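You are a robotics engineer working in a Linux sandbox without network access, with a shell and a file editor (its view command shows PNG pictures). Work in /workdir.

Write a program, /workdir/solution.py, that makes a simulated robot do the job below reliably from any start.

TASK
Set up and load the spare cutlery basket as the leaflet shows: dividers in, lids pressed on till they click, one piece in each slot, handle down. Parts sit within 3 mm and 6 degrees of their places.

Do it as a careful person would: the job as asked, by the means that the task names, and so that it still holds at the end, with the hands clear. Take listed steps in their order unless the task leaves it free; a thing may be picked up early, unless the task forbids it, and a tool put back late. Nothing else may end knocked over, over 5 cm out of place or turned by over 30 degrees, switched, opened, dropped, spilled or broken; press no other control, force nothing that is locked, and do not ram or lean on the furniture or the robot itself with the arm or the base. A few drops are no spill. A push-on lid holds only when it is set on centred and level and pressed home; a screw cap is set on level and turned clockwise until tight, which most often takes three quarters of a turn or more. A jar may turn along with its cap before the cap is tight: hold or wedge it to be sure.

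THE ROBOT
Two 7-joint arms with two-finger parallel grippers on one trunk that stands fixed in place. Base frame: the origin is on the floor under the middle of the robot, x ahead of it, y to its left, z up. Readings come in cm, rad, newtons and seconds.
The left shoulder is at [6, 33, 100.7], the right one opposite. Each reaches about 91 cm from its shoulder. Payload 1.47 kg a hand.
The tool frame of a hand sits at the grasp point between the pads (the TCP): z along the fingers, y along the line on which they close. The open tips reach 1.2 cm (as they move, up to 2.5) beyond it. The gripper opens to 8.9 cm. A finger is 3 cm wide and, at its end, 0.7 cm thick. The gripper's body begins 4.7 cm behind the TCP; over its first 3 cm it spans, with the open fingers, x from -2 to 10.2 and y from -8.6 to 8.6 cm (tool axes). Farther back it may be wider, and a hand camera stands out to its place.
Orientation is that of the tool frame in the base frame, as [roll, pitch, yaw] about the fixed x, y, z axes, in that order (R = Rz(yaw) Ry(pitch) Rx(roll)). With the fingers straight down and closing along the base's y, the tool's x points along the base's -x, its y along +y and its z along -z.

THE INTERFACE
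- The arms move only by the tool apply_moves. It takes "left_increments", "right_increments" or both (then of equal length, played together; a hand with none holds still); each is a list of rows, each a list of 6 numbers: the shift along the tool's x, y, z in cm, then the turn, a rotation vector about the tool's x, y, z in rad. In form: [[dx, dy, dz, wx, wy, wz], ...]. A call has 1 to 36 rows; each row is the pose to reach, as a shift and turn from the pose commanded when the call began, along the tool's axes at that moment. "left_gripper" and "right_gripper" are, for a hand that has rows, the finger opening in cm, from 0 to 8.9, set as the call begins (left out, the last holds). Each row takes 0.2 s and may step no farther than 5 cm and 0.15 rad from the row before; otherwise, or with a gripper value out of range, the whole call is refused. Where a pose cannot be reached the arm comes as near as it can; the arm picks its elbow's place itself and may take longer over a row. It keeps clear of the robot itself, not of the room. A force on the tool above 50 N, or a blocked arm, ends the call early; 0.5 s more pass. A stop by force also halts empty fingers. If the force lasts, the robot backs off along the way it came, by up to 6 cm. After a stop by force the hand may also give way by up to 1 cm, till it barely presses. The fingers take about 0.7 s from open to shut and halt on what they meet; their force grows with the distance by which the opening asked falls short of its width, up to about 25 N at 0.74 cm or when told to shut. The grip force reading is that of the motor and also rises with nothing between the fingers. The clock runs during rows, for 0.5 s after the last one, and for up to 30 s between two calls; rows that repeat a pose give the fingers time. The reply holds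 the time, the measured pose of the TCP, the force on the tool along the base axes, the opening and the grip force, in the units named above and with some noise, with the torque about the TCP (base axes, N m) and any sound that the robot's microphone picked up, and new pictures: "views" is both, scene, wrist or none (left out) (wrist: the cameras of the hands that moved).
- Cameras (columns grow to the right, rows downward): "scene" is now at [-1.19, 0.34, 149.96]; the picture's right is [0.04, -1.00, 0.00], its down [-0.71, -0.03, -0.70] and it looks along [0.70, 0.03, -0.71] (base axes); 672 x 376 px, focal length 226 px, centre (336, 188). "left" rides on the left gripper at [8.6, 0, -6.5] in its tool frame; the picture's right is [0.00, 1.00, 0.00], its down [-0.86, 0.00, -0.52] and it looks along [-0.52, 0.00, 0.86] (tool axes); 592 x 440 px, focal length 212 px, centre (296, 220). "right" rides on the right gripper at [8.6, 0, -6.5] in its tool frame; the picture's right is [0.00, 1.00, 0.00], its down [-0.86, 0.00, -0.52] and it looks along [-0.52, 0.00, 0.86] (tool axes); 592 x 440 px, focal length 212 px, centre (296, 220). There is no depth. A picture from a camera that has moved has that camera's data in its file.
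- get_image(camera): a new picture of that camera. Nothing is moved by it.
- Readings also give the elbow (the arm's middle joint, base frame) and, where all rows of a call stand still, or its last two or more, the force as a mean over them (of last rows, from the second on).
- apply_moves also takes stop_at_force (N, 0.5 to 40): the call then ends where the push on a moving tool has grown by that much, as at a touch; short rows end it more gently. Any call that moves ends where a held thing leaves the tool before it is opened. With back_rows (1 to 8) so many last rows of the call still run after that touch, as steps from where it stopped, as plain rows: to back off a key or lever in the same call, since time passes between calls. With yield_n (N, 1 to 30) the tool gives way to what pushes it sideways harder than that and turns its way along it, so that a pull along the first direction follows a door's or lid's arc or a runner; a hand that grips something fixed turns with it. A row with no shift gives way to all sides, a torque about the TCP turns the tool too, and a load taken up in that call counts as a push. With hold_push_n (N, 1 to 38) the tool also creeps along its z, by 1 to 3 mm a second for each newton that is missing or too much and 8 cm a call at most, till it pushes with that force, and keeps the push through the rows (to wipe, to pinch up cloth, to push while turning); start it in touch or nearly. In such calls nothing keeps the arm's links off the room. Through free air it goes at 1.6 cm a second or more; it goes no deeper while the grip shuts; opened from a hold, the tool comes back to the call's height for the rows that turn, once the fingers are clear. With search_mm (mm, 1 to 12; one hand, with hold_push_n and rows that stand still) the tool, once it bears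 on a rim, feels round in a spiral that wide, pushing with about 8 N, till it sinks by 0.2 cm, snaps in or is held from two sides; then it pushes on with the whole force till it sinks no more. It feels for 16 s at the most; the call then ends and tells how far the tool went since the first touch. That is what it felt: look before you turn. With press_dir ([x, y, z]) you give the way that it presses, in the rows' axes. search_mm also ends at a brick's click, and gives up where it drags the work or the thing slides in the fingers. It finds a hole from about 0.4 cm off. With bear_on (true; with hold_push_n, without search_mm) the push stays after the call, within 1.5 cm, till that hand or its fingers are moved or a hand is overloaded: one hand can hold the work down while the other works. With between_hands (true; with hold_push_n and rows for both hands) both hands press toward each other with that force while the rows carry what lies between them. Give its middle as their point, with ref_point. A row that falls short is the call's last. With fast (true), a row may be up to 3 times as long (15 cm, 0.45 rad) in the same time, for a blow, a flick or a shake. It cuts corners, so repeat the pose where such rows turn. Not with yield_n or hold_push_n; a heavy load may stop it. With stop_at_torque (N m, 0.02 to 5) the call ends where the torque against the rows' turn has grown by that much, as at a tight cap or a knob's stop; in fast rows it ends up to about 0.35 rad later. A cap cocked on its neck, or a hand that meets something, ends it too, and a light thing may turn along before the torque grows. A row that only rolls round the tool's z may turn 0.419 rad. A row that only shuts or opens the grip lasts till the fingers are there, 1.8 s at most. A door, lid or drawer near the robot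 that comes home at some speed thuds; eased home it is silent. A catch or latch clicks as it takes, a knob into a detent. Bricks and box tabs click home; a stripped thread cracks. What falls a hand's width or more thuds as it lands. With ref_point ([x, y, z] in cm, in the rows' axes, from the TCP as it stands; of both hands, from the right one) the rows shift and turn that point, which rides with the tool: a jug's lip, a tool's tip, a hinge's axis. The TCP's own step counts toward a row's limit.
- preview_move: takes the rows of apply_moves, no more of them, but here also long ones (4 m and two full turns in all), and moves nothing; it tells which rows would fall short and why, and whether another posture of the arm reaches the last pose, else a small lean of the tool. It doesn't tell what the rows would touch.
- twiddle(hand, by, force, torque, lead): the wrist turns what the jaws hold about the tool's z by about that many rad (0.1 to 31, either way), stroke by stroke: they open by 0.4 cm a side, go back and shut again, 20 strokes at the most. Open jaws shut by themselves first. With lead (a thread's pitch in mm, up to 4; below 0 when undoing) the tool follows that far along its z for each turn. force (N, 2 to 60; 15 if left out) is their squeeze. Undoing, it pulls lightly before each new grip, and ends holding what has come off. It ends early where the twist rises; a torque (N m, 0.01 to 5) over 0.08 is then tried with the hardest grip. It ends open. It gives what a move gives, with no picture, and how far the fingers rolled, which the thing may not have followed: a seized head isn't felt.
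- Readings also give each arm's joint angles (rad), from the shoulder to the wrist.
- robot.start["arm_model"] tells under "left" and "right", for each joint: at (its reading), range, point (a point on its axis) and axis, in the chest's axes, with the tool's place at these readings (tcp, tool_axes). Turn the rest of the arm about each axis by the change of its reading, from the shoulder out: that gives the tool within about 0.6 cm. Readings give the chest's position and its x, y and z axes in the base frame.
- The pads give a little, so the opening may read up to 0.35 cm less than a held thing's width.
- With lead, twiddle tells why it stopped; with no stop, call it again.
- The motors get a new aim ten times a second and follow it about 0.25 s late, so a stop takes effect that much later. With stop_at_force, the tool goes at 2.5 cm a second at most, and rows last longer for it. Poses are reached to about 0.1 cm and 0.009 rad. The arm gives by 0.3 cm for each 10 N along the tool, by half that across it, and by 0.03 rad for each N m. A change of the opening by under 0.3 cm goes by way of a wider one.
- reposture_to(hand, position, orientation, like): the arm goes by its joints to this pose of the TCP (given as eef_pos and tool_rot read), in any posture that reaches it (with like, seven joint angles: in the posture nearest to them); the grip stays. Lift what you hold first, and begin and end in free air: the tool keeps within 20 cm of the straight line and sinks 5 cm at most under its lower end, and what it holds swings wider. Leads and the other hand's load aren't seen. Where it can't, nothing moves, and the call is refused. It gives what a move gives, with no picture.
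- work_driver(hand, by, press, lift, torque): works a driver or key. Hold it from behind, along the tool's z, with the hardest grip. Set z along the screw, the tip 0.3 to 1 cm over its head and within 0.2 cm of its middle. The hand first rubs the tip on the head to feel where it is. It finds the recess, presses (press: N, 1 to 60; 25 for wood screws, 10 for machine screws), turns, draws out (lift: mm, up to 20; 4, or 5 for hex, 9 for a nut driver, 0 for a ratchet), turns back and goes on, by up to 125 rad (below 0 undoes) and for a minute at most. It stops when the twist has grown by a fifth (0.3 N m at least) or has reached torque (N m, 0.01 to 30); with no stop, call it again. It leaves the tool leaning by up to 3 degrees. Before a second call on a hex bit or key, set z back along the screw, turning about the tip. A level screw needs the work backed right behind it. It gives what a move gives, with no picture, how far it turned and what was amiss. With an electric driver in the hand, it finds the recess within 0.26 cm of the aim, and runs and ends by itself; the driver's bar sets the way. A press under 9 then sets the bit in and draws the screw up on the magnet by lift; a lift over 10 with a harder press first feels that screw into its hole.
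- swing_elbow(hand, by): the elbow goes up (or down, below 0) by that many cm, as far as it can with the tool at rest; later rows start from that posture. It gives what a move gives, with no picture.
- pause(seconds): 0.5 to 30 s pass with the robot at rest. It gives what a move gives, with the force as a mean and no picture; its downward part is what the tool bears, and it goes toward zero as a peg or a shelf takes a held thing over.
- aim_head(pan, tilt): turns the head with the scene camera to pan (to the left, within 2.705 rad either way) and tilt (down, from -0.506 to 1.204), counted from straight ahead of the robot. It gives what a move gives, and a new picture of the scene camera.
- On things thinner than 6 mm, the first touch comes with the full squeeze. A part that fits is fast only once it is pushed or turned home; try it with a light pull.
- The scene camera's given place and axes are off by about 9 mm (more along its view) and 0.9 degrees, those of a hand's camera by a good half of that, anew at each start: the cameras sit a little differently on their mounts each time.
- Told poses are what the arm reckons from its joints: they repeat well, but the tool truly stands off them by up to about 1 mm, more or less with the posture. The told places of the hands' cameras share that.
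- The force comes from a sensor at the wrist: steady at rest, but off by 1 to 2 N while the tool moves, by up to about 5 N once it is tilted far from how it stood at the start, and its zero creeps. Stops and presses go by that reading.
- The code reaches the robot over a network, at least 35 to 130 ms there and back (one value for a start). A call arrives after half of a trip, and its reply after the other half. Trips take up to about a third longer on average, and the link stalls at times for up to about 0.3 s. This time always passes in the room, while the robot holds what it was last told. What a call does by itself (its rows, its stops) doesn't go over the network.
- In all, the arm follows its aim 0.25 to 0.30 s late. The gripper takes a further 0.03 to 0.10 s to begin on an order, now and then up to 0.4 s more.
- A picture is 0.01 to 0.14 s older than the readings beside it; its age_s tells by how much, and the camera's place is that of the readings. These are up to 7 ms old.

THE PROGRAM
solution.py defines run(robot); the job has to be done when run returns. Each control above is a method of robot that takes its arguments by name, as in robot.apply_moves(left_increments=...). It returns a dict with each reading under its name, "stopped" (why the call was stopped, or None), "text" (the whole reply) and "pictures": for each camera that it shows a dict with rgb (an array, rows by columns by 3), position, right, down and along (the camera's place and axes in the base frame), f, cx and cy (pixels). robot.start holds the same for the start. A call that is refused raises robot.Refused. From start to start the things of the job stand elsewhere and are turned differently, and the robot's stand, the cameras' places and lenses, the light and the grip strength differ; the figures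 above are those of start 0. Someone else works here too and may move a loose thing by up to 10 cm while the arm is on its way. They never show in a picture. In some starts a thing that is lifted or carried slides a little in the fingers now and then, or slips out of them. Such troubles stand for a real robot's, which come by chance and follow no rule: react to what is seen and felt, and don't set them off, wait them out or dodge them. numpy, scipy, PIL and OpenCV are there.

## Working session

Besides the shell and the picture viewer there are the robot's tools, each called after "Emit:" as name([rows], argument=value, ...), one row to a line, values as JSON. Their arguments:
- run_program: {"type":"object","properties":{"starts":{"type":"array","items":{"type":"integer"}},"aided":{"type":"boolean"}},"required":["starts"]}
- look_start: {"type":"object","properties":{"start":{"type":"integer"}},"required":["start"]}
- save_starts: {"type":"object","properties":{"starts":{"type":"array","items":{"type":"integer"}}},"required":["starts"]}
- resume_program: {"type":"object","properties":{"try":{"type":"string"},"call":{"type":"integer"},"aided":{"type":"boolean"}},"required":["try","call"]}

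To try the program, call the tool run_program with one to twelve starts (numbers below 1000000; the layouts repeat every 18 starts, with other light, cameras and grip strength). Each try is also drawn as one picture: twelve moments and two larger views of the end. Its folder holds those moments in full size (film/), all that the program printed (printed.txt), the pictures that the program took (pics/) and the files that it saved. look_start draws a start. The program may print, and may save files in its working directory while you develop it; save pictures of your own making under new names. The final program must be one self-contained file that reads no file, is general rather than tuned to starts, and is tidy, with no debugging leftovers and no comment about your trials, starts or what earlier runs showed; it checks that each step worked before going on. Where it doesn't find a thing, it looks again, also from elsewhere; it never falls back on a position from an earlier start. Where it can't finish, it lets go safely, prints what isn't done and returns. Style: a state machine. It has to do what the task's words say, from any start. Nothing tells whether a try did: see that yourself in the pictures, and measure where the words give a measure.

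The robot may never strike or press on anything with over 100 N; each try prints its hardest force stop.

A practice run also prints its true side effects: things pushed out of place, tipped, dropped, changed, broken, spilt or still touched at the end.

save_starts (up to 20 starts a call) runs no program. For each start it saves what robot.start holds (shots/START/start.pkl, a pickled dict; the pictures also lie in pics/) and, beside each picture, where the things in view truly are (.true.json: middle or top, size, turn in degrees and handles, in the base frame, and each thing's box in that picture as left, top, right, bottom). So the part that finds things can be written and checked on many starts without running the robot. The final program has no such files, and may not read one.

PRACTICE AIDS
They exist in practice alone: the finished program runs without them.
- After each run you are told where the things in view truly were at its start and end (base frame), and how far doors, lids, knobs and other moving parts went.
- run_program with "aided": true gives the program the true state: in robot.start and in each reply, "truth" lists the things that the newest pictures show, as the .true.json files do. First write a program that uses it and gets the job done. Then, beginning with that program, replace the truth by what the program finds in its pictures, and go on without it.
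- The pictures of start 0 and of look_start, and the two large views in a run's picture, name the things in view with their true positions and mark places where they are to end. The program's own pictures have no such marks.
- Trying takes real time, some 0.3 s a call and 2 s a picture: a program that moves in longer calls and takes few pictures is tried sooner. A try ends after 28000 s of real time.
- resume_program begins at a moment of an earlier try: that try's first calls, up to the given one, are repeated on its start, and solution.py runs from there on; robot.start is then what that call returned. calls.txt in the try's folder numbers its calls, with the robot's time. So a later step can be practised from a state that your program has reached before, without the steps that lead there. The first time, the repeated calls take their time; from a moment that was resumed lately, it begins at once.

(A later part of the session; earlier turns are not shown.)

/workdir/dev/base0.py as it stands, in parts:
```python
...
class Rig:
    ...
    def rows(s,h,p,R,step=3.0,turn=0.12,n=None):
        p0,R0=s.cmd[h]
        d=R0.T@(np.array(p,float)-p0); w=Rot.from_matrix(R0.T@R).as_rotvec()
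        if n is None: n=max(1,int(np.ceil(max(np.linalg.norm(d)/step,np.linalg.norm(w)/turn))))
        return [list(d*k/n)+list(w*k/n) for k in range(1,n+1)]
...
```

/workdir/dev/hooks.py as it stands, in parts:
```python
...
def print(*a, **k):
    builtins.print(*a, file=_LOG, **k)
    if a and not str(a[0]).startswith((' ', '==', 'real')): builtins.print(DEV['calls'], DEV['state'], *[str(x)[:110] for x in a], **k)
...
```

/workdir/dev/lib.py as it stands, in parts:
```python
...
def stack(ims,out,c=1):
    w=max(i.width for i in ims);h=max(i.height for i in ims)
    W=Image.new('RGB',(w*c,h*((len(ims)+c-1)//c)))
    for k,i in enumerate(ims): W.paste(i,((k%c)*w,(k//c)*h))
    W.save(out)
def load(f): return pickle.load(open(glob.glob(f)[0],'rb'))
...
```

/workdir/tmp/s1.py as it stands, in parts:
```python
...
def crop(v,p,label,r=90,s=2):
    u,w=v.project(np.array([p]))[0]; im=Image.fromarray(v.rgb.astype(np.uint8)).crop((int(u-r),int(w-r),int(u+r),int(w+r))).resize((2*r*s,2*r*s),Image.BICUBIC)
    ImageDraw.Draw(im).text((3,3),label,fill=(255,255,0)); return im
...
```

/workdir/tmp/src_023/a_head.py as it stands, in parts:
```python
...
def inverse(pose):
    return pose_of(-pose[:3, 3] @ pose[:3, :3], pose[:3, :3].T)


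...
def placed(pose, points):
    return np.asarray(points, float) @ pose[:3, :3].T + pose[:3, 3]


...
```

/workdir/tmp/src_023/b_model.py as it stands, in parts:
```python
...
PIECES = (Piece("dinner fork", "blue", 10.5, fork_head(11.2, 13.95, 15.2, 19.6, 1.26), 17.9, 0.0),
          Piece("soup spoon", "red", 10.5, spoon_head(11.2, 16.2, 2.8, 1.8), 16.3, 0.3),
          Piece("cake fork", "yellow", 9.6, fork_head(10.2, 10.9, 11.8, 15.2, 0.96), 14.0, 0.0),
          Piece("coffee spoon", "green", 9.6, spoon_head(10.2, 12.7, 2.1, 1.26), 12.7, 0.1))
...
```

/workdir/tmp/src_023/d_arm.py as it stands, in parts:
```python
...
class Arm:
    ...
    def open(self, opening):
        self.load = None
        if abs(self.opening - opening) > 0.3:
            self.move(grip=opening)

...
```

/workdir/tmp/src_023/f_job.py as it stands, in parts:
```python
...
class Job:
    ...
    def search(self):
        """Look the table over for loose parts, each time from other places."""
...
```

View /workdir/tmp/f2.png

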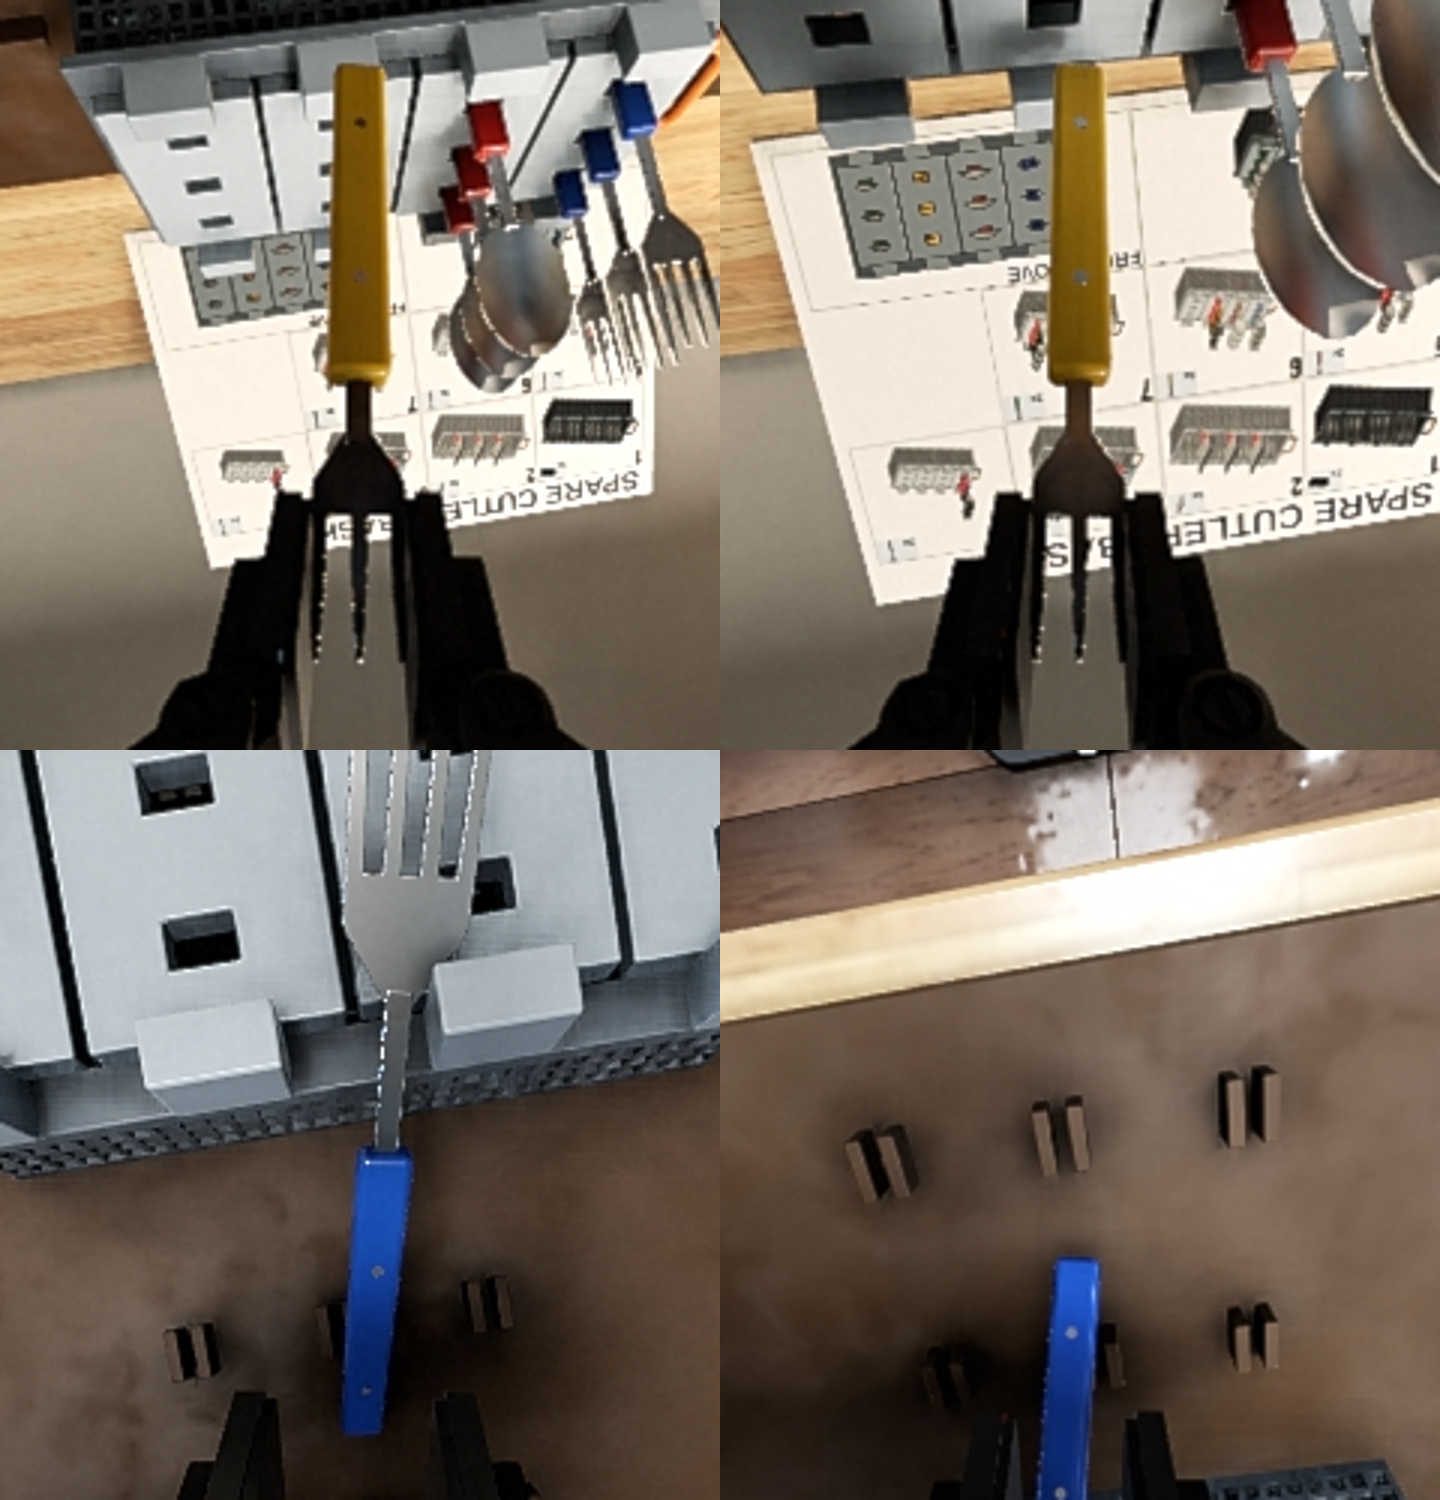

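```bash
cd /workdir && cat > tmp/tw.py <<'EOF'
import re,glob,sys
for run in sorted(glob.glob(sys.argv[1])):
    L=open(run+'/log.txt').read().split('\n'); cur=None; rows=[]
    for l in L:
        if l.startswith('== '):
            if cur: rows.append(cur)
            cur=None
            if l.startswith('== insert_piece'): cur=dict(n=l[16:].split(' (')[0],c=re.search(r'call (\d+)',l).group(1),tw=[],w=[],st=0,tries=0)
        elif cur is not None:
            if l.startswith('     twist'): cur['tw'].append(float(l.split()[1]))
            m=re.search(r' w ([\d.]+)',l)
            if m: cur['w'].append(float(m.group(1)))
            if 'stopped in row' in l: cur['st']+=1
    print(run[5:], ' | '.join(f"{r['n'][0]}{r['n'].split()[1][0]}{r['n'][-1]} {r['w'][0]:.2f} {','.join('%.0f'%t for t in r['tw'])} s{r['st']}" for r in rows))
EOF
python3 tmp/tw.py 'runs/023*'
```

```text
023_start84 df1 2.79 -4,-5,-13,7 s3 | df2 2.79  s1 | df2 2.79 -2,-1 s1 | df3 2.79 1,-1 s1 | ss1 2.79 -1,-2 s1 | ss2 2.75 -0,0 s1 | ss3 2.75 -2,-0 s1 | cf1 2.79 -4,-2,-1,-3,-4,-3 s10 | cf1 2.79 -2,-4,-0,-1,-2,-3 s9 | cf2 2.79 2,1 s1
023_start85 df1 2.81 -2,-2 s1 | df2 2.81 -0,-0 s1 | df3 2.81 -2,-1 s1 | ss1 2.81 -1,-1 s1 | ss2 2.81 -2,-4 s1 | ss3 2.81 -0,-1 s1 | cf1 2.81 1,-3 s1 | cf2 2.81 2,-0 s1 | cf3 2.81 0,-0 s1 | cs1 2.81 2,-4 s1 | cs2 2.81 3,-1 s1 | cs3 2.81 1,2 s1
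023_start86 df1 2.81 -3,-2 s1 | df2 2.81 0,-2 s1 | df3 2.81 1,-1 s1 | ss1 2.81 0,-1 s1 | ss2 2.81 -2,-0 s1 | ss3 2.81 -1,0 s1 | cf1 2.81 1,-2 s1 | cf2 2.77 6,-2 s1 | cf3 2.81 2,1,1 s3 | cs1 2.81 3,2 s1 | cs2 2.81 2,-1 s1 | cs3 2.81 0,-1 s1
023_start87 df1 2.79 -1,-0 s1 | df2 2.79 -2,-3 s1 | df3 2.79 -2,-2 s1 | ss1 2.79 0,-1 s1 | ss2 2.79 -0,-1 s1 | ss3 2.79 -0,-1 s1 | cf1 2.79 0,1 s1 | cf2 2.79 1,-0 s1 | cf3 2.79 1,-2 s1 | cs1 2.79 4,-4 s1 | cs2 2.79 0,-2 s1 | cs3 2.79 1,0 s1
023_start88 df1 2.79 -4,-1 s1 | df2 2.75 -2,-7 s1 | df3 2.00 1,1 s1 | ss1 2.79 -0,-2 s1 | ss2 2.79 -0,-6 s1 | ss3 2.79 -5,-3 s1 | cf1 2.79 -0,-1 s1 | cf2 2.79 3,-0 s1 | cf3 2.75 1,-0 s1 | cs1 2.75  s0 | cs1 2.44 0,1 s1 | cs2 2.79 2,0 s1 | cs3 2.75 3,2 s1
023_start89 df1 2.81 -2,-3 s1 | df2 2.81 -2,-0 s1 | df3 2.81 -2,-1 s1 | ss1 2.81 1,-0 s1 | ss2 2.81 -1,-1 s1 | ss3 2.81 -0,-3 s1 | cf1 2.81 1,-1 s1 | cf2 2.81 -1,-0 s1 | cf3 2.81 3,-3 s1 | cs1 2.81 2,-1 s1 | cs2 2.81 -2,-2 s1 | cs3 2.81 4,-0 s1
023_start90 df1 2.79 -3,-2 s1 | df2 2.79 -1,-2 s1 | df3 2.79 -1,-2 s1 | ss1 2.79 -1,-1,-4 s3 | ss2 2.79 0,-0 s1 | ss3 2.79 -2,-4 s1 | cf1 2.79 -1,1 s1 | cf2 2.79 -7,-3 s1 | cf3 2.79 -2,-3 s1 | cs1 2.79 0,0 s1 | cs2 2.79 -0,0 s1 | cs3 2.79 0,-2 s1
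023_start91 df1 2.79 -3,-3 s1 | df2 2.79 -1,-2 s1 | df3 2.79 -0,-2 s1 | ss1 2.79 1,-0 s1 | ss2 2.79 -0,-2 s1 | ss3 2.79 -1,-1 s1 | cf1 2.79 0,1,2 s3 | cf2 2.79 1,1 s1 | cf3 2.79 2,1 s1 | cs1 2.79 2,-2 s1 | cs2 2.79 2,1 s1 | cs3 2.79 2,-0 s1
023_start92 df1 2.79 -1,-3 s1 | df2 2.79 -3,1 s1 | df3 2.79 -2,-0 s1 | ss1 2.79 -2,-2 s1 | ss2 2.79 0,-2 s1 | ss3 2.79 -2,1 s1 | cf1 2.79 1,-0 s1 | cf2 2.76 0,-1 s1 | cf3 2.79 1,0 s1 | cs1 2.79 1,0 s1 | cs2 2.79 3,-1 s1 | cs3 2.79 4,-2 s1
023_start93 df1 2.80 -3,-3 s1 | df2 2.80 -0,-3 s1 | df3 2.80 -1,-2 s1 | ss1 2.80 -1,-1 s1 | ss2 2.80 -1,-2 s1 | ss3 2.80 -2,-4 s1 | cf1 2.80 0,-0 s1 | cf2 2.80 0,0 s1 | cf3 2.80 1,-1 s1 | cs1 2.80 -1,-1 s1 | cs2 2.80 -1,-0 s1 | cs3 2.80 0,0 s1
023_start94 df1 2.81 0,-3 s1 | df2 2.81 -3,-1 s1 | df3 2.81 -1,-2 s1 | ss1 2.81 -0,-0 s1 | ss2 2.81 -0,-2 s1 | ss3 2.81 1,-0 s1 | cf1 2.81 0,-2 s1 | cf2 2.81 0,-2 s1 | cf3 2.81 -0,-0 s1 | cs1 2.81 0,1 s1 | cs2 2.81 -0,0 s1 | cs3 2.81 1,-0 s1
023_start95 df1 2.79 0,-1 s1 | df2 2.79  s0 | df2 2.79 -6,-0 s1 | df3 1.99 -0,-1 s1 | ss1 2.79 -2,-1 s1 | ss2 2.79 -1,-0 s1 | ss3 2.79 -1,-1 s1 | cf1 2.79 -4,-1 s1 | cf2 2.79 -12,-3 s1 | cf3 2.79 2,-0 s1 | cs1 2.79 1,-0 s1 | cs2 2.79 1,3 s1 | cs3 2.79 2,-0 s1
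```

```bash
cd /workdir && python3 dev/tl.py 023_start84 570 612 v | cut -c1-150 | grep -v 'match moved\|fit lid\|shows'; grep -h calibration runs/023*/log.txt | cut -c1-150; for s in 86 91 93; do awk '/^== insert_piece cake fork 1/{f=1} /^== choose/{f=0} f' runs/023_start$s/log.txt | grep -v 'match moved\|shows\|look\|Assembly' | sed 's/ q \[[^]]*\]//' | cut -c1-140; done
```

```text
  570 t1138 l app 2 [47.89, 20.48, 84.34] F [-0.9, 2.2, -1.3] w 3.09
  571 t1140 l app 9 [47.92, 17.49, 82.36] F [-1.0, 1.9, -1.1] w 3.09
  572 t1141 l app 1 [47.92, 17.51, 82.35] F [-0.9, 2.2, -1.1] w 1.87
  573 t1142 r app 1 [47.99, 6.83, 83.76] F [-0.3, -0.8, 0.1] w 2.79
  574 t1144 r app 4 [47.98, 6.3, 90.61] F [-0.2, -1.0, 0.2] w 2.79
== insert_piece cake fork 1 (call 574
  575 t1146 r rep  [34.9, -44.28, 105.39] F [-0.1, -0.5, 0.5] w 2.79
  576 t1148 l app 4 [47.89, 17.52, 92.35] F [-1.0, 1.9, -1.4] w 1.87
  577 t1151 l rep  [49.56, -7.98, 106.28] F [-1.4, 0.6, -0.5] w 1.87
  578 t1152 l app 4 [49.58, -7.87, 101.26] F [-1.4, 0.7, -0.4] w 1.87
 fit cake fork share 0.98 at [51.98 -6.47 94.4 ] [ 146.29 -72.03 -145.14]
 twist -1.5
  580 t1156 l app 9 [63.4, -7.52, 99.77] F [-1.1, 0.4, -0.5] w 1.87
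 fit cake fork share 0.96 at [65.7 -6.11 92.87] [ 144.81 -72.81 -143.67]
 twist -4.2
  582 t1160 l app 21 [63.41, -7.56, 97.7] F [-1.1, 0.3, 0.7] w 1.87 stopped in row 15 (left hand): the force on the tool changed b
  583 t1164 l app 14 [66.37, -5.63, 98.27] F [-0.3, 0.1, 0.3] w 1.87 stopped in row 13 (left hand): the force on the tool changed 
  584 t1165 l app 5 [66.35, -5.68, 100.27] F [-1.0, 0.2, -0.7] w 1.87
  585 t1167 l app 5 [63.38, -7.57, 99.68] F [-1.3, 0.6, -0.5] w 1.87
 fit cake fork share 0.93 at [65.66 -6.14 92.77] [ 143.15 -72.86 -141.95]
 twist -0.0
  587 t1171 l app 21 [63.4, -7.59, 97.71] F [-1.3, 0.3, 0.7] w 1.87 stopped in row 14 (left hand): the force on the tool changed b
  588 t1174 l app 13 [66.46, -5.45, 98.26] F [-0.6, 0.2, 0.8] w 1.87 stopped in row 12 (left hand): the force on the tool changed 
  589 t1176 l app 5 [66.31, -5.57, 100.16] F [-0.8, 0.4, -0.2] w 1.87
  590 t1178 l app 5 [63.37, -7.58, 99.71] F [-1.5, 0.9, -0.4] w 1.87
 fit cake fork share 0.91 at [65.79 -6.1 92.68] [ 143.01 -71.92 -141.95]
 twist -1.3
  592 t1182 l app 21 [63.4, -7.56, 97.73] F [-1.4, 0.8, 0.2] w 1.87 stopped in row 15 (left hand): the force on the tool changed b
  593 t1185 l app 13 [66.53, -5.49, 98.27] F [-0.9, 0.8, 0.8] w 1.87 stopped in row 12 (left hand): the force on the tool changed 
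  594 t1187 l app 5 [66.42, -5.5, 100.15] F [-1.3, 0.6, -0.7] w 1.87
  595 t1189 l app 5 [63.41, -7.53, 99.7] F [-1.7, 0.5, -0.4] w 1.87
 fit cake fork share 0.88 at [65.64 -6.17 92.74] [ 144.37 -72.84 -142.97]
 twist -2.4
  597 t1193 l app 21 [63.03, -7.56, 97.71] F [-1.4, 0.7, 0.6] w 1.87 stopped in row 16 (left hand): the force on the tool changed 
  598 t1196 l app 12 [66.6, -5.53, 98.24] F [-0.9, 0.8, 0.3] w 1.87 stopped in row 10 (left hand): the force on the tool changed b
  599 t1198 l app 5 [66.46, -5.58, 100.13] F [-1.2, 0.4, -0.5] w 1.87
  600 t1200 l app 5 [63.45, -7.61, 99.69] F [-1.3, 0.5, -0.2] w 1.87
 fit cake fork share 0.88 at [65.57 -6.23 92.92] [ 141.64 -72.69 -140.38]
 twist -2.7
  602 t1204 l app 22 [63.75, -7.53, 97.53] F [-1.5, 1.0, 0.4] w 1.87 stopped in row 17 (left hand): the force on the tool changed 
  603 t1208 l app 14 [66.84, -5.24, 96.64] F [-2.0, 0.0, 0.3] w 1.84
  604 t1211 l app 9 [66.9, -5.21, 92.71] F [-2.0, 0.2, 0.9] w 1.84
  605 t1212 l app 1 [66.9, -5.16, 92.65] F [-1.0, 0.0, -0.1] w 2.96
  606 t1213 l app 5 [63.49, -5.01, 99.47] F [-1.3, 0.6, -0.3] w 2.96
  608 t1215 l app 1 [63.49, -5.02, 99.48] F [-1.2, 0.6, -0.2] w 0.0
  609 t1218 l rep  [39.8, 32.57, 96.84] F [-1.0, 0.7, -0.8] w 0.0
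  611 t1219 r app 1 [34.93, -44.24, 105.36] F [0.0, -0.9, 0.0] w 0.0
  612 t1220 l rep  [34.93, 44.25, 105.35] F [-0.8, 0.2, -0.3] w 0.0
     calibration [-0.14 -0.04 -0.04 -0.51 -0.13  0.18] basket [64.05 -2.38 74.8   0.    0.    0.05] share 0.80 4
     calibration [-0.01  0.34 -0.93  0.34  0.06  0.09] basket [63.92 -2.24 74.79 -0.    0.    0.03] share 0.92 4
     calibration [-0.18 -0.66  0.33  0.2   0.13 -0.09] basket [59.14 -2.31 74.8   0.    0.    0.04] share 0.88 4
     calibration [-0.67 -0.17 -0.63  0.08 -0.16 -0.13] basket [59.17 -2.45 74.79 -0.    0.    0.3 ] share 0.93 4
     calibration [-0.33  0.06  0.03 -0.37 -0.26 -0.25] basket [64.07  2.69 74.8   0.    0.    0.1 ] share 0.85 4
     calibration [-0.35 -0.15  0.85  0.07  0.27 -0.42] basket [64.18  2.75 74.8  -0.    0.   -0.01] share 0.79 4
     calibration [-0.63  0.33  0.41 -0.26  0.02 -0.2 ] basket [79.07 -7.32 74.81  0.    0.   -0.16] share 0.92 4
     calibration [ 0.58  0.1  -0.03  0.27  0.26  0.78] basket [79.12 -7.21 74.8   0.    0.   -0.45] share 0.85 3
     calibration [ 0.2  -0.1  -0.38  0.41  0.05  0.39] basket [64.14 -7.21 74.8  -0.    0.    0.18] share 0.93 4
     calibration [ 0.14  0.33  0.01  0.06 -0.36 -0.08] basket [64.23 -7.38 74.8  -0.    0.    0.07] share 0.93 4
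     calibration [-0.27 -0.37 -0.05  0.06 -0.56 -0.17] basket [79.07  2.68 74.8  -0.    0.    0.14] share 0.90 4
     calibration [-0.33  0.41 -0.7   0.26  0.23 -0.01] basket [79.14  2.63 74.79 -0.    0.   -0.06] share 0.91 4
     calibration [ 0.24 -0.35  0.28  0.24  0.17  0.01] basket [79.21 -7.31 74.8   0.    0.   -0.11] share 0.93 4
     calibration [-0.21 -0.02  0.43 -0.37 -0.8  -0.17] basket [79.12 -7.51 74.8   0.    0.   -0.48] share 0.89 3
     calibration [ 0.04  0.13 -0.23 -0.32 -0.2  -0.4 ] basket [69.1  -2.33 74.8   0.    0.   -0.  ] share 0.87 4
     calibration [-0.25  0.04 -0.14  0.51 -0.38  0.13] basket [69.04 -2.23 74.8  -0.    0.   -0.01] share 0.91 4
     calibration [ 0.13  0.47  0.41 -0.11 -0.05  0.06] basket [64.07  2.62 74.8   0.    0.    0.06] share 0.89 4
     calibration [-0.31 -0.03  0.58 -0.33 -0.03  0.11] basket [63.95  2.64 74.8  -0.    0.   -0.03] share 0.93 4
     calibration [ 0.31  0.44  0.27 -0.04  0.01  0.11] basket [ 64.09 -12.24  74.8   -0.     0.     0.22] share 0.78 4
     calibration [-0.    0.41  0.7   0.35 -0.22 -0.11] basket [ 64.17 -12.35  74.8   -0.     0.     0.  ] share 0.97 4
     calibration [ 0.4   0.04 -0.14  0.23 -0.01 -0.08] basket [79.17 -7.32 74.8   0.    0.   -0.21] share 0.94 4
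     calibration [-0.1   0.02  0.17 -0.15 -0.12  0.48] basket [78.93 -7.46 74.79  0.    0.   -0.38] share 0.92 3
     calibration [-0.07  0.35  0.45  0.21 -0.12  0.16] basket [64.06  2.64 74.8   0.    0.    0.12] share 0.87 4
     calibration [ 0.05 -0.19 -0.04 -0.02 -0.07 -0.18] basket [63.97  2.64 74.8  -0.    0.    0.05] share 0.94 4
== insert_piece cake fork 1 (call 408, cpu 129, real 1330)
  409 t819 r rep  [34.89, -44.26, 105.3] F [-0.4, 0.5, -0.4] w 2.81
  410 t821 l app 4 [48.26, 22.49, 92.41] F [-0.4, -0.6, 0.0] w 1.86
  411 t824 l rep  [49.81, -2.72, 106.21] F [-0.3, 0.1, -0.2] w 1.86
  412 t826 l app 4 [49.78, -2.71, 101.19] F [-0.4, 0.5, -0.1] w 1.86
     fit cake fork share 0.72 moved [-0.    0.07 -0.  ] [-0.    0.12  0.85] at [52.16 -1.33 94.32] [ 145.44  -72.01 -144.07]
     twist 1.4
  414 t829 l app 9 [63.73, -2.26, 99.8] F [-0.7, 0.0, -0.2] w 1.86
     fit cake fork share 0.95 moved [-0.    0.06 -0.01] [-0.    0.05  0.43] at [66.06 -0.91 92.9 ] [ 146.16  -72.88 -145.25]
     twist -1.9
     fit lid share 0.49 moved [ 0.25 -0.03  0.  ] [ 0.   -0.    0.12] at [64.53  0.03 82.7 ] [ 0.   -0.   -0.08]
  416 t833 l app 21 [63.96, -2.39, 97.75] F [0.1, 0.3, 0.5] w 1.86 stopped in row 15 (left hand): the force on the tool changed by as much a
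  417 t838 l app 14 [67.14, -0.11, 96.97] F [-0.9, -1.3, -0.4] w 1.86
  418 t842 l app 11 [67.19, -0.03, 92.46] F [-0.4, -0.8, -0.7] w 1.86
  419 t843 l app 1 [67.19, -0.03, 92.47] F [-0.4, 0.1, 0.0] w 2.89
  420 t845 l app 6 [63.77, -0.02, 99.51] F [-0.4, 0.0, -0.1] w 2.89
== insert_piece cake fork 1 (call 399, cpu 124, real 1292)
  400 t781 r rep  [34.86, -44.26, 105.38] F [0.4, 0.2, -0.8] w 2.79
  401 t784 l app 3 [52.89, 17.33, 87.4] F [-1.6, -1.5, -3.4] w 1.88
  402 t787 l rep  [54.68, -8.0, 111.28] F [2.7, -1.5, -0.9] w 1.88
  403 t789 l app 6 [54.61, -8.0, 101.21] F [2.6, -1.5, -0.7] w 1.88
     fit cake fork share 0.74 moved [ 0.    0.07 -0.  ] [-0.   -0.06  0.92] at [56.86 -6.64 94.16] [ 143.87  -73.7  -142.29]
     twist 0.2
  405 t791 l app 9 [68.4, -7.55, 99.73] F [2.8, -1.5, -0.8] w 1.88
     fit cake fork share 0.86 moved [-0.    0.   -0.01] [-0.   -0.06  0.35] at [70.77 -6.2  92.71] [ 145.9   -72.98 -144.54]
     twist 1.4
     fit lid share 0.70 moved [ 0.13 -0.02  0.  ] [ 0.   -0.    0.01] at [69.21 -5.2  82.7 ] [ 0.   -0.    0.15]
  407 t795 l app 21 [68.53, -7.62, 97.83] F [3.1, -1.8, 0.3] w 1.88 stopped in row 16 (left hand): the force on the tool changed by as much 
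  408 t799 l app 13 [71.65, -5.56, 98.4] F [2.1, -0.9, 0.2] w 1.88 stopped in row 11 (left hand): the force on the tool changed by as much a
  409 t801 l app 5 [71.5, -5.65, 100.37] F [1.9, -0.8, -1.1] w 1.88
  410 t802 l app 5 [68.53, -7.58, 99.76] F [2.6, -1.9, -0.8] w 1.88
     fit cake fork share 0.75 moved [-0.   -0.01 -0.  ] [ 0.   -0.01  0.15] at [70.8  -6.14 92.88] [ 141.53  -72.99 -140.12]
     twist 2.0
     fit lid share 0.62 moved [ 0.14 -0.01  0.  ] [ 0.   -0.    0.06] at [69.22 -5.18 82.7 ] [ 0.   -0.    0.19]
  412 t806 l app 22 [68.53, -7.52, 97.61] F [3.1, -1.8, 0.3] w 1.88 stopped in row 15 (left hand): the force on the tool changed by as much 
  413 t811 l app 13 [71.84, -5.24, 96.76] F [1.8, -1.2, -1.3] w 1.88
  414 t813 l app 10 [71.85, -5.28, 92.57] F [2.0, -2.6, -0.8] w 1.88
  415 t814 l app 1 [71.89, -5.22, 92.55] F [1.9, -1.1, -1.0] w 2.96
  416 t816 l app 5 [68.26, -5.18, 99.35] F [2.1, -1.3, -0.9] w 2.96
== insert_piece cake fork 1 (call 421, cpu 127, real 1379)
  422 t832 r rep  [34.91, -44.29, 105.32] F [-0.4, -0.3, 0.1] w 2.8
  423 t834 l app 4 [46.26, -19.42, 92.82] F [-0.2, -0.5, -0.2] w 1.88
  425 t836 l rep  [47.41, -18.86, 95.68] F [0.1, -0.9, 0.1] w 1.88
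  426 t837 l rep  [48.5, -18.28, 98.42] F [-0.3, -0.2, -0.5] w 1.88
  427 t838 l rep  [49.63, -17.72, 101.21] F [-0.2, 0.2, -0.5] w 1.88
     fit cake fork share 0.95 moved [-0.   -0.01 -0.01] [ 0.   -0.33  0.24] at [ 52.03 -16.46  94.38] [ 145.91  -72.7  -144.47]
     twist 0.4
  429 t842 l app 9 [63.58, -17.66, 99.56] F [-0.3, -0.1, -1.1] w 1.88
     fit cake fork share 0.91 moved [-0.    0.01 -0.01] [ 0.   -0.23 -0.11] at [ 65.87 -16.43  92.86] [ 144.25  -73.29 -143.18]
     twist -0.4
     fit lid share 0.89 moved [ 0.09  0.01 -0.  ] [-0.   -0.   -0.12] at [ 64.33 -15.34  82.7 ] [-0.   -0.   -0.22]
  431 t846 l app 22 [63.68, -17.71, 97.61] F [-0.1, -0.1, 0.6] w 1.88 stopped in row 16 (left hand): the force on the tool changed by as muc
  432 t850 l app 14 [66.82, -15.33, 96.75] F [-0.8, -0.4, -0.7] w 1.88
  433 t853 l app 10 [66.81, -15.32, 92.83] F [-0.3, -1.3, 0.2] w 1.88
  434 t854 l app 1 [66.83, -15.29, 92.81] F [-0.1, -0.1, 0.0] w 2.88
  435 t855 l app 5 [62.95, -15.27, 99.41] F [-0.4, 0.0, -0.2] w 2.88
```

```bash
cd /workdir && ls runs/023_start88 runs/023_start88/film | grep -v '^v0\|^state'; tail -5 runs/023_start88/printed.txt | cut -c1-300; cat dev/sum.py; python3 dev/sum.py 019 | cut -c1-260
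```

```text
runs/023_start88:
calls.txt
film
film.png
log.txt
pics
printed.txt
solution.py

runs/023_start88/film:
00_0s.png
01_60s.png
02_112s.png
03_158s.png
04_227s.png
05_319s.png
06_494s.png
07_680s.png
08_886s.png
09_1037s.png
10_1215s.png
11_1412s.png
286 pick dinner fork 3: the fingers did not get hold of the dinner fork
312 pick dinner fork 3: the fingers did not get hold of the dinner fork
337 pick dinner fork 3: the dinner fork is not where it was
615 insert_piece coffee spoon 1: reposture_to was refused: it found no way there; nothing moved
701 finish The basket is set up and loaded.
"""Troubles and retries of some runs."""
import sys,re,glob
for d in sorted(glob.glob(f'/workdir/runs/{sys.argv[1]}*')):
    L=open(max(glob.glob(d+'/printed.txt')+glob.glob(d+'/**/log.txt',recursive=True),key=lambda f:len(open(f).read()))).read().split('\n'); print('#',d[14:]); state=''; looks=0; out=[]; t=0
    usual={'insert_divider':3,'set_lid':1,'insert_piece':3,'press_lid':2}
    for l in L+['== end']:
        m=re.match(r'  (\d+) t(\d+)',l)
        if m: t=m.group(2); c=m.group(1)
        if l.startswith('=='):
            n=state.split(' ')[0]
            if looks>usual.get(n,99): print('   retries',looks-usual[n],state)
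            state=l[3:]; looks=0
        elif l.startswith('  look'): looks+=1
        elif l and not l.startswith((' ','real')): print(f'   [{state.split(" (")[0]}; call {c} t{t}]',l[:200])
        elif 'thud' in l or 'left the tool' in l: print('   ',state.split(' (')[0],re.sub(r' q \[[^]]*\]','',l)[:220])
# 019_start60
   retries 1 insert_piece dinner fork 3 (call 271, cpu 102, real 920)
   retries 1 insert_piece cake fork 1 (call 407, cpu 146, real 1378)
   [insert_piece coffee spoon 2; call 550 t1092] coffee spoon 2: the piece is not seen in its slot
   [insert_piece coffee spoon 3; call 594 t1178] coffee spoon 3: the piece is not seen in its slot
   [finish ; call 606 t1201] The basket is set up and loaded.
# 019_start61
   retries 1 set_lid lid 2 (call 128, cpu 63, real 511)
   retries 1 insert_piece dinner fork 2 (call 242, cpu 92, real 862)
   [insert_piece coffee spoon 3; call 581 t1171] coffee spoon 3: the piece is not seen in its slot
   [finish ; call 590 t1188] The basket is set up and loaded.
# 019_start62
   [pick lid 4; call 172 t372] lid 4: the fingers did not get hold of the lid
   retries 1 insert_piece dinner fork 1 (call 229, cpu 95, real 844)
   retries 1 insert_piece dinner fork 2 (call 267, cpu 106, real 980)
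   [finish ; call 682 t1408] The basket is set up and loaded.
# 019_start63
   [pick divider 1; call 32 t94] divider 1: the divider is not where it was
   retries 4 insert_divider divider 2 (call 97, cpu 89, real 499)
   retries 4 insert_divider divider 3 (call 134, cpu 103, real 618)
   retries 1 set_lid lid 1 (call 170, cpu 115, real 739)
   retries 1 insert_piece coffee spoon 2 (call 604, cpu 247, real 2078)
   [finish ; call 651 t1329] The basket is set up and loaded.
# 019_start64
    press_lid lid 3   164 t353 l app 4 [63.13, -15.37, 86.56] F [-0.9, 0.0, -0.2] w 2.6 stopped in row 3 (left hand): the held thing left the tool; the commanded pose is now the measured one
   [press_lid lid 3; call 164 t353] lid 3: the left arm was stopped: stopped in row 3 (left hand): the held thing left the tool; the commanded pose is now the measured one
   [finish ; call 628 t1278] The basket is set up and loaded.
# 019_start65
   [pick lid 2; call 127 t278] lid 2: the fingers did not get hold of the lid
   [insert_piece soup spoon 3; call 399 t817] soup spoon 3: the soup spoon does not sit in the fingers as it should
   [pick soup spoon 3; call 409 t839] soup spoon 3: the soup spoon is not where it was
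   [pick soup spoon 3; call 431 t883] soup spoon 3: the fingers did not get hold of the soup spoon
   [pick soup spoon 3; call 453 t934] soup spoon 3: the fingers did not get hold of the soup spoon
   [pick soup spoon 3; call 475 t982] soup spoon 3: the fingers did not get hold of the soup spoon
   [pick soup spoon 3; call 497 t1032] soup spoon 3: the fingers did not get hold of the soup spoon
   [pick soup spoon 3; call 518 t1076] soup spoon 3: the fingers did not get hold of the soup spoon
   [pick soup spoon 3; call 540 t1123] soup spoon 3: the fingers did not get hold of the soup spoon
   [finish soup spoon 3; call 540 t1123] Not done: soup spoon 3, cake fork 1, cake fork 2, cake fork 3, coffee spoon 1, coffee spoon 2, coffee spoon 3
# 019_start66
   retries 1 set_lid lid 1 (call 107, cpu 61, real 468)
   [finish ; call 569 t1149] The basket is set up and loaded.
# 019_start67
   [pick divider 3; call 84 t200] divider 3: the part slipped out of the fingers
   [pick divider 3; call 115 t294] divider 3: the fingers met something above the divider
   [pick lid 1; call 188 t476] lid 1: the fingers did not get hold of the lid
   [finish ; call 680 t1444] The basket is set up and loaded.
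# 019_start68
   retries 4 set_lid lid 1 (call 109, cpu 61, real 464)
   [finish ; call 591 t1206] The basket is set up and loaded.
# 019_start69
   [pick divider 2; call 64 t157] divider 2: the part slipped out of the fingers
   [pick coffee spoon 1; call 636 t1436] coffee spoon 1: the part slipped out of the fingers
   [finish ; call 775 t1736] The basket is set up and loaded.
# 019_start70
   [calibrate divider 1; call 12 t26] divider 1: the right camera's pictures of the basket do not agree
   retries 2 insert_divider divider 1 (call 49, cpu 50, real 288)
   [finish ; call 592 t1188] The basket is set up and loaded.
# 019_start71
   [finish ; call 638 t1345] The basket is set up and loaded.
```

```bash
cd /workdir && export OMP_NUM_THREADS=1 && cat > tmp/y1.py <<'EOF'
import sys; sys.path.insert(0,'dev')
from lib import *
import re
rows=[]
for run in sorted(glob.glob('runs/019*')+glob.glob('runs/020*')+glob.glob('runs/022*')+glob.glob('runs/018*')):
    fs=sorted(glob.glob(run+'/v*insert_piece*')); D=[load(f) for f in fs]
    last={}
    for f,d in zip(fs,D):
        for t in d['truth']:
            if t['tilt']<6 and abs(t['foot_top_z'][0]-75.2)<.15 and ('fork' in t['name'] or 'spoon' in t['name']):
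                loc=placed(inverse(d['basket']),t['centre']); key=(t['name'],int(round(loc[0]/3.25)))
                e=(t['yaw']+180)%180-90
                last.setdefault(key,[]).append((e,f))
    for k,v in last.items(): rows.append((run[5:],k,v[0][0],v[-1][0],v[0][1]))
e=np.array([r[3] for r in rows]); print(len(e),np.unique(np.abs(e),return_counts=True))
for r in rows:
    if abs(r[3])>=3 or abs(r[2])>=3: print(r)
pickle.dump(rows,open('tmp/yaws.pkl','wb'))
EOF
python3 tmp/y1.py
```

```text
255 (array([0., 1., 2., 3., 4., 6.]), array([165,  72,  11,   2,   4,   1]))
('019_start60', ('dinner fork', 1), 3.0, 2.0, 'runs/019_start60/v0222_insert_piece_r.pkl')
('019_start60', ('dinner fork', -1), 3.0, 2.0, 'runs/019_start60/v0289_insert_piece_r.pkl')
('019_start60', ('coffee spoon', 1), 3.0, 2.0, 'runs/019_start60/v0517_insert_piece_l.pkl')
('019_start61', ('dinner fork', 1), 4.0, 3.0, 'runs/019_start61/v0224_insert_piece_r.pkl')
('019_start61', ('dinner fork', 0), 4.0, 4.0, 'runs/019_start61/v0257_insert_piece_r.pkl')
('019_start63', ('coffee spoon', 0), 6.0, 6.0, 'runs/019_start63/v0619_insert_piece_l.pkl')
('020_start110', ('soup spoon', 1), -3.0, -2.0, 'runs/020_start110/v0172_insert_piece_r.pkl')
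('020_start110', ('coffee spoon', 1), 3.0, 3.0, 'runs/020_start110/v0358_insert_piece_l.pkl')
('022_start201', ('soup spoon', -1), -4.0, -4.0, 'runs/022_start201/v0485_insert_piece_r.pkl')
('022_start201', ('cake fork', -1), -5.0, -4.0, 'runs/022_start201/v0586_insert_piece_l.pkl')
('022_start207', ('cake fork', 1), 5.0, 4.0, 'runs/022_start207/v0492_insert_piece_l.pkl')
```

```bash
cd /workdir && export OMP_NUM_THREADS=1 && cat > tmp/y2.py <<'EOF'
import sys; sys.path.insert(0,'dev')
from lib import *
import re
rows=pickle.load(open('tmp/yaws.pkl','rb'))
X=[]
for r in rows:
    L=open('runs/'+r[0]+'/log.txt').read().split('\n'); name=r[4].split('/')[-1]
    i=next(i for i,l in enumerate(L) if name in l); j=max(k for k in range(i) if L[k].startswith('=='))
    H=[l for l in L[j:i] if 'HELD' in l]; tw=[l.split()[1] for l in L[j:i] if l.startswith('     twist')]
    ys=[]
    for l in H:
        m=re.search(r'truth (\S+) (\S+) model \[(.*)\]',l); R=Rotation.from_euler('xyz',[float(x) for x in m.group(3).split()],degrees=True).as_matrix()
        my=np.degrees(np.arctan2(-R[1,1],-R[0,1])); ys.append(int(round((float(m.group(1))-my+90)%180-90)))
    if ys and L[j].count(r[1][0]):
        X.append((ys[0],ys[-1],r[2]))
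        if abs(r[2])>=3 or max(map(abs,ys))>=3: print(r[0],r[1],'held truth-model',ys,'read',tw,'final',r[2])
X=np.array(X); print(len(X),X.mean(0),X.std(0),np.corrcoef(X.T))
EOF
python3 tmp/y2.py
```

```text
019_start60 ('dinner fork', 1) held truth-model [0, 3] read ['-5.1', '-0.3'] final 3.0
019_start60 ('dinner fork', -1) held truth-model [-1, 0, 3] read ['-0.5', '-4.9', '0.0'] final 3.0
019_start60 ('cake fork', 1) held truth-model [0, -8, -2] read ['3.6', '-7.0', '-3.3'] final 0.0
019_start60 ('coffee spoon', 1) held truth-model [0, 0] read ['1.5', '-4.4'] final 3.0
019_start61 ('dinner fork', 1) held truth-model [0, 2] read ['-4.1', '-3.6'] final 4.0
019_start61 ('dinner fork', 0) held truth-model [0, 0, 5] read ['-1.1', '-5.9', '-1.3'] final 4.0
019_start62 ('dinner fork', 1) held truth-model [0, 1, 3] read ['-2.9', '-2.6', '-0.5'] final 2.0
019_start63 ('coffee spoon', 0) held truth-model [0, 0, 6] read ['1.3', '-7.0', '-1.8'] final 6.0
019_start64 ('coffee spoon', 1) held truth-model [-3, -1] read ['-2.9', '-1.4'] final -1.0
019_start68 ('coffee spoon', 0) held truth-model [1, -3] read ['4.0', '-3.2'] final 0.0
019_start68 ('coffee spoon', -1) held truth-model [0, -5] read ['5.9', '-3.6'] final -2.0
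019_start69 ('cake fork', 1) held truth-model [-5, -2] read ['-4.0', '-1.0'] final -1.0
020_start110 ('soup spoon', 1) held truth-model [-3, -2] read ['-2.9', '-2.1'] final -3.0
020_start110 ('coffee spoon', 1) held truth-model [3, 2] read ['3.0', '2.5'] final 3.0
022_start201 ('soup spoon', -1) held truth-model [-6, -4] read ['-4.5', '-4.0'] final -4.0
022_start201 ('cake fork', -1) held truth-model [1, 0] read ['1.6', '0.1'] final -5.0
022_start201 ('coffee spoon', 1) held truth-model [-2, -3] read ['0.8', '-5.4'] final -2.0
022_start207 ('cake fork', 1) held truth-model [-1, 0] read ['0.5', '-0.4'] final 5.0
255 [-0.141 -0.106  0.176] [0.847 1.056 1.097] [[1.    0.4   0.297]
 [0.4   1.    0.575]
 [0.297 0.575 1.   ]]
```

```bash
cd /workdir && export OMP_NUM_THREADS=1 && cat > tmp/y3.py <<'EOF'
import sys; sys.path.insert(0,'dev')
from lib import *
K={k.name:k for k in PIECES}
def views(run,label):
    return [f for f in sorted(glob.glob(f'runs/{run}/v*insert_piece*')) if (d:=load(f))['label']==label and d['load'][0]=='P']
if __name__=='__main__':
  ims=[]
  for run,label in (('022_start201','soup spoon 3'),('023_start88','soup spoon 3'),('023_start88','coffee spoon 3'),('023_start92','soup spoon 3'),('023_start92','coffee spoon 2'),('023_start91','dinner fork 3')):
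    for f in views(run,label)[-2:]:
        d=load(f); im=Image.fromarray(d['picture']['rgb']).crop((236,90,356,330)).resize((360,720),Image.BICUBIC)
        im=im.point(lambda v:255*(v/255)**0.7); ImageDraw.Draw(im).text((3,3),run+label,fill=(255,0,255)); ims.append(im)
  stack(ims,'tmp/f2.png',6)
EOF
python3 tmp/y3.py
```

```text
(no output)
```

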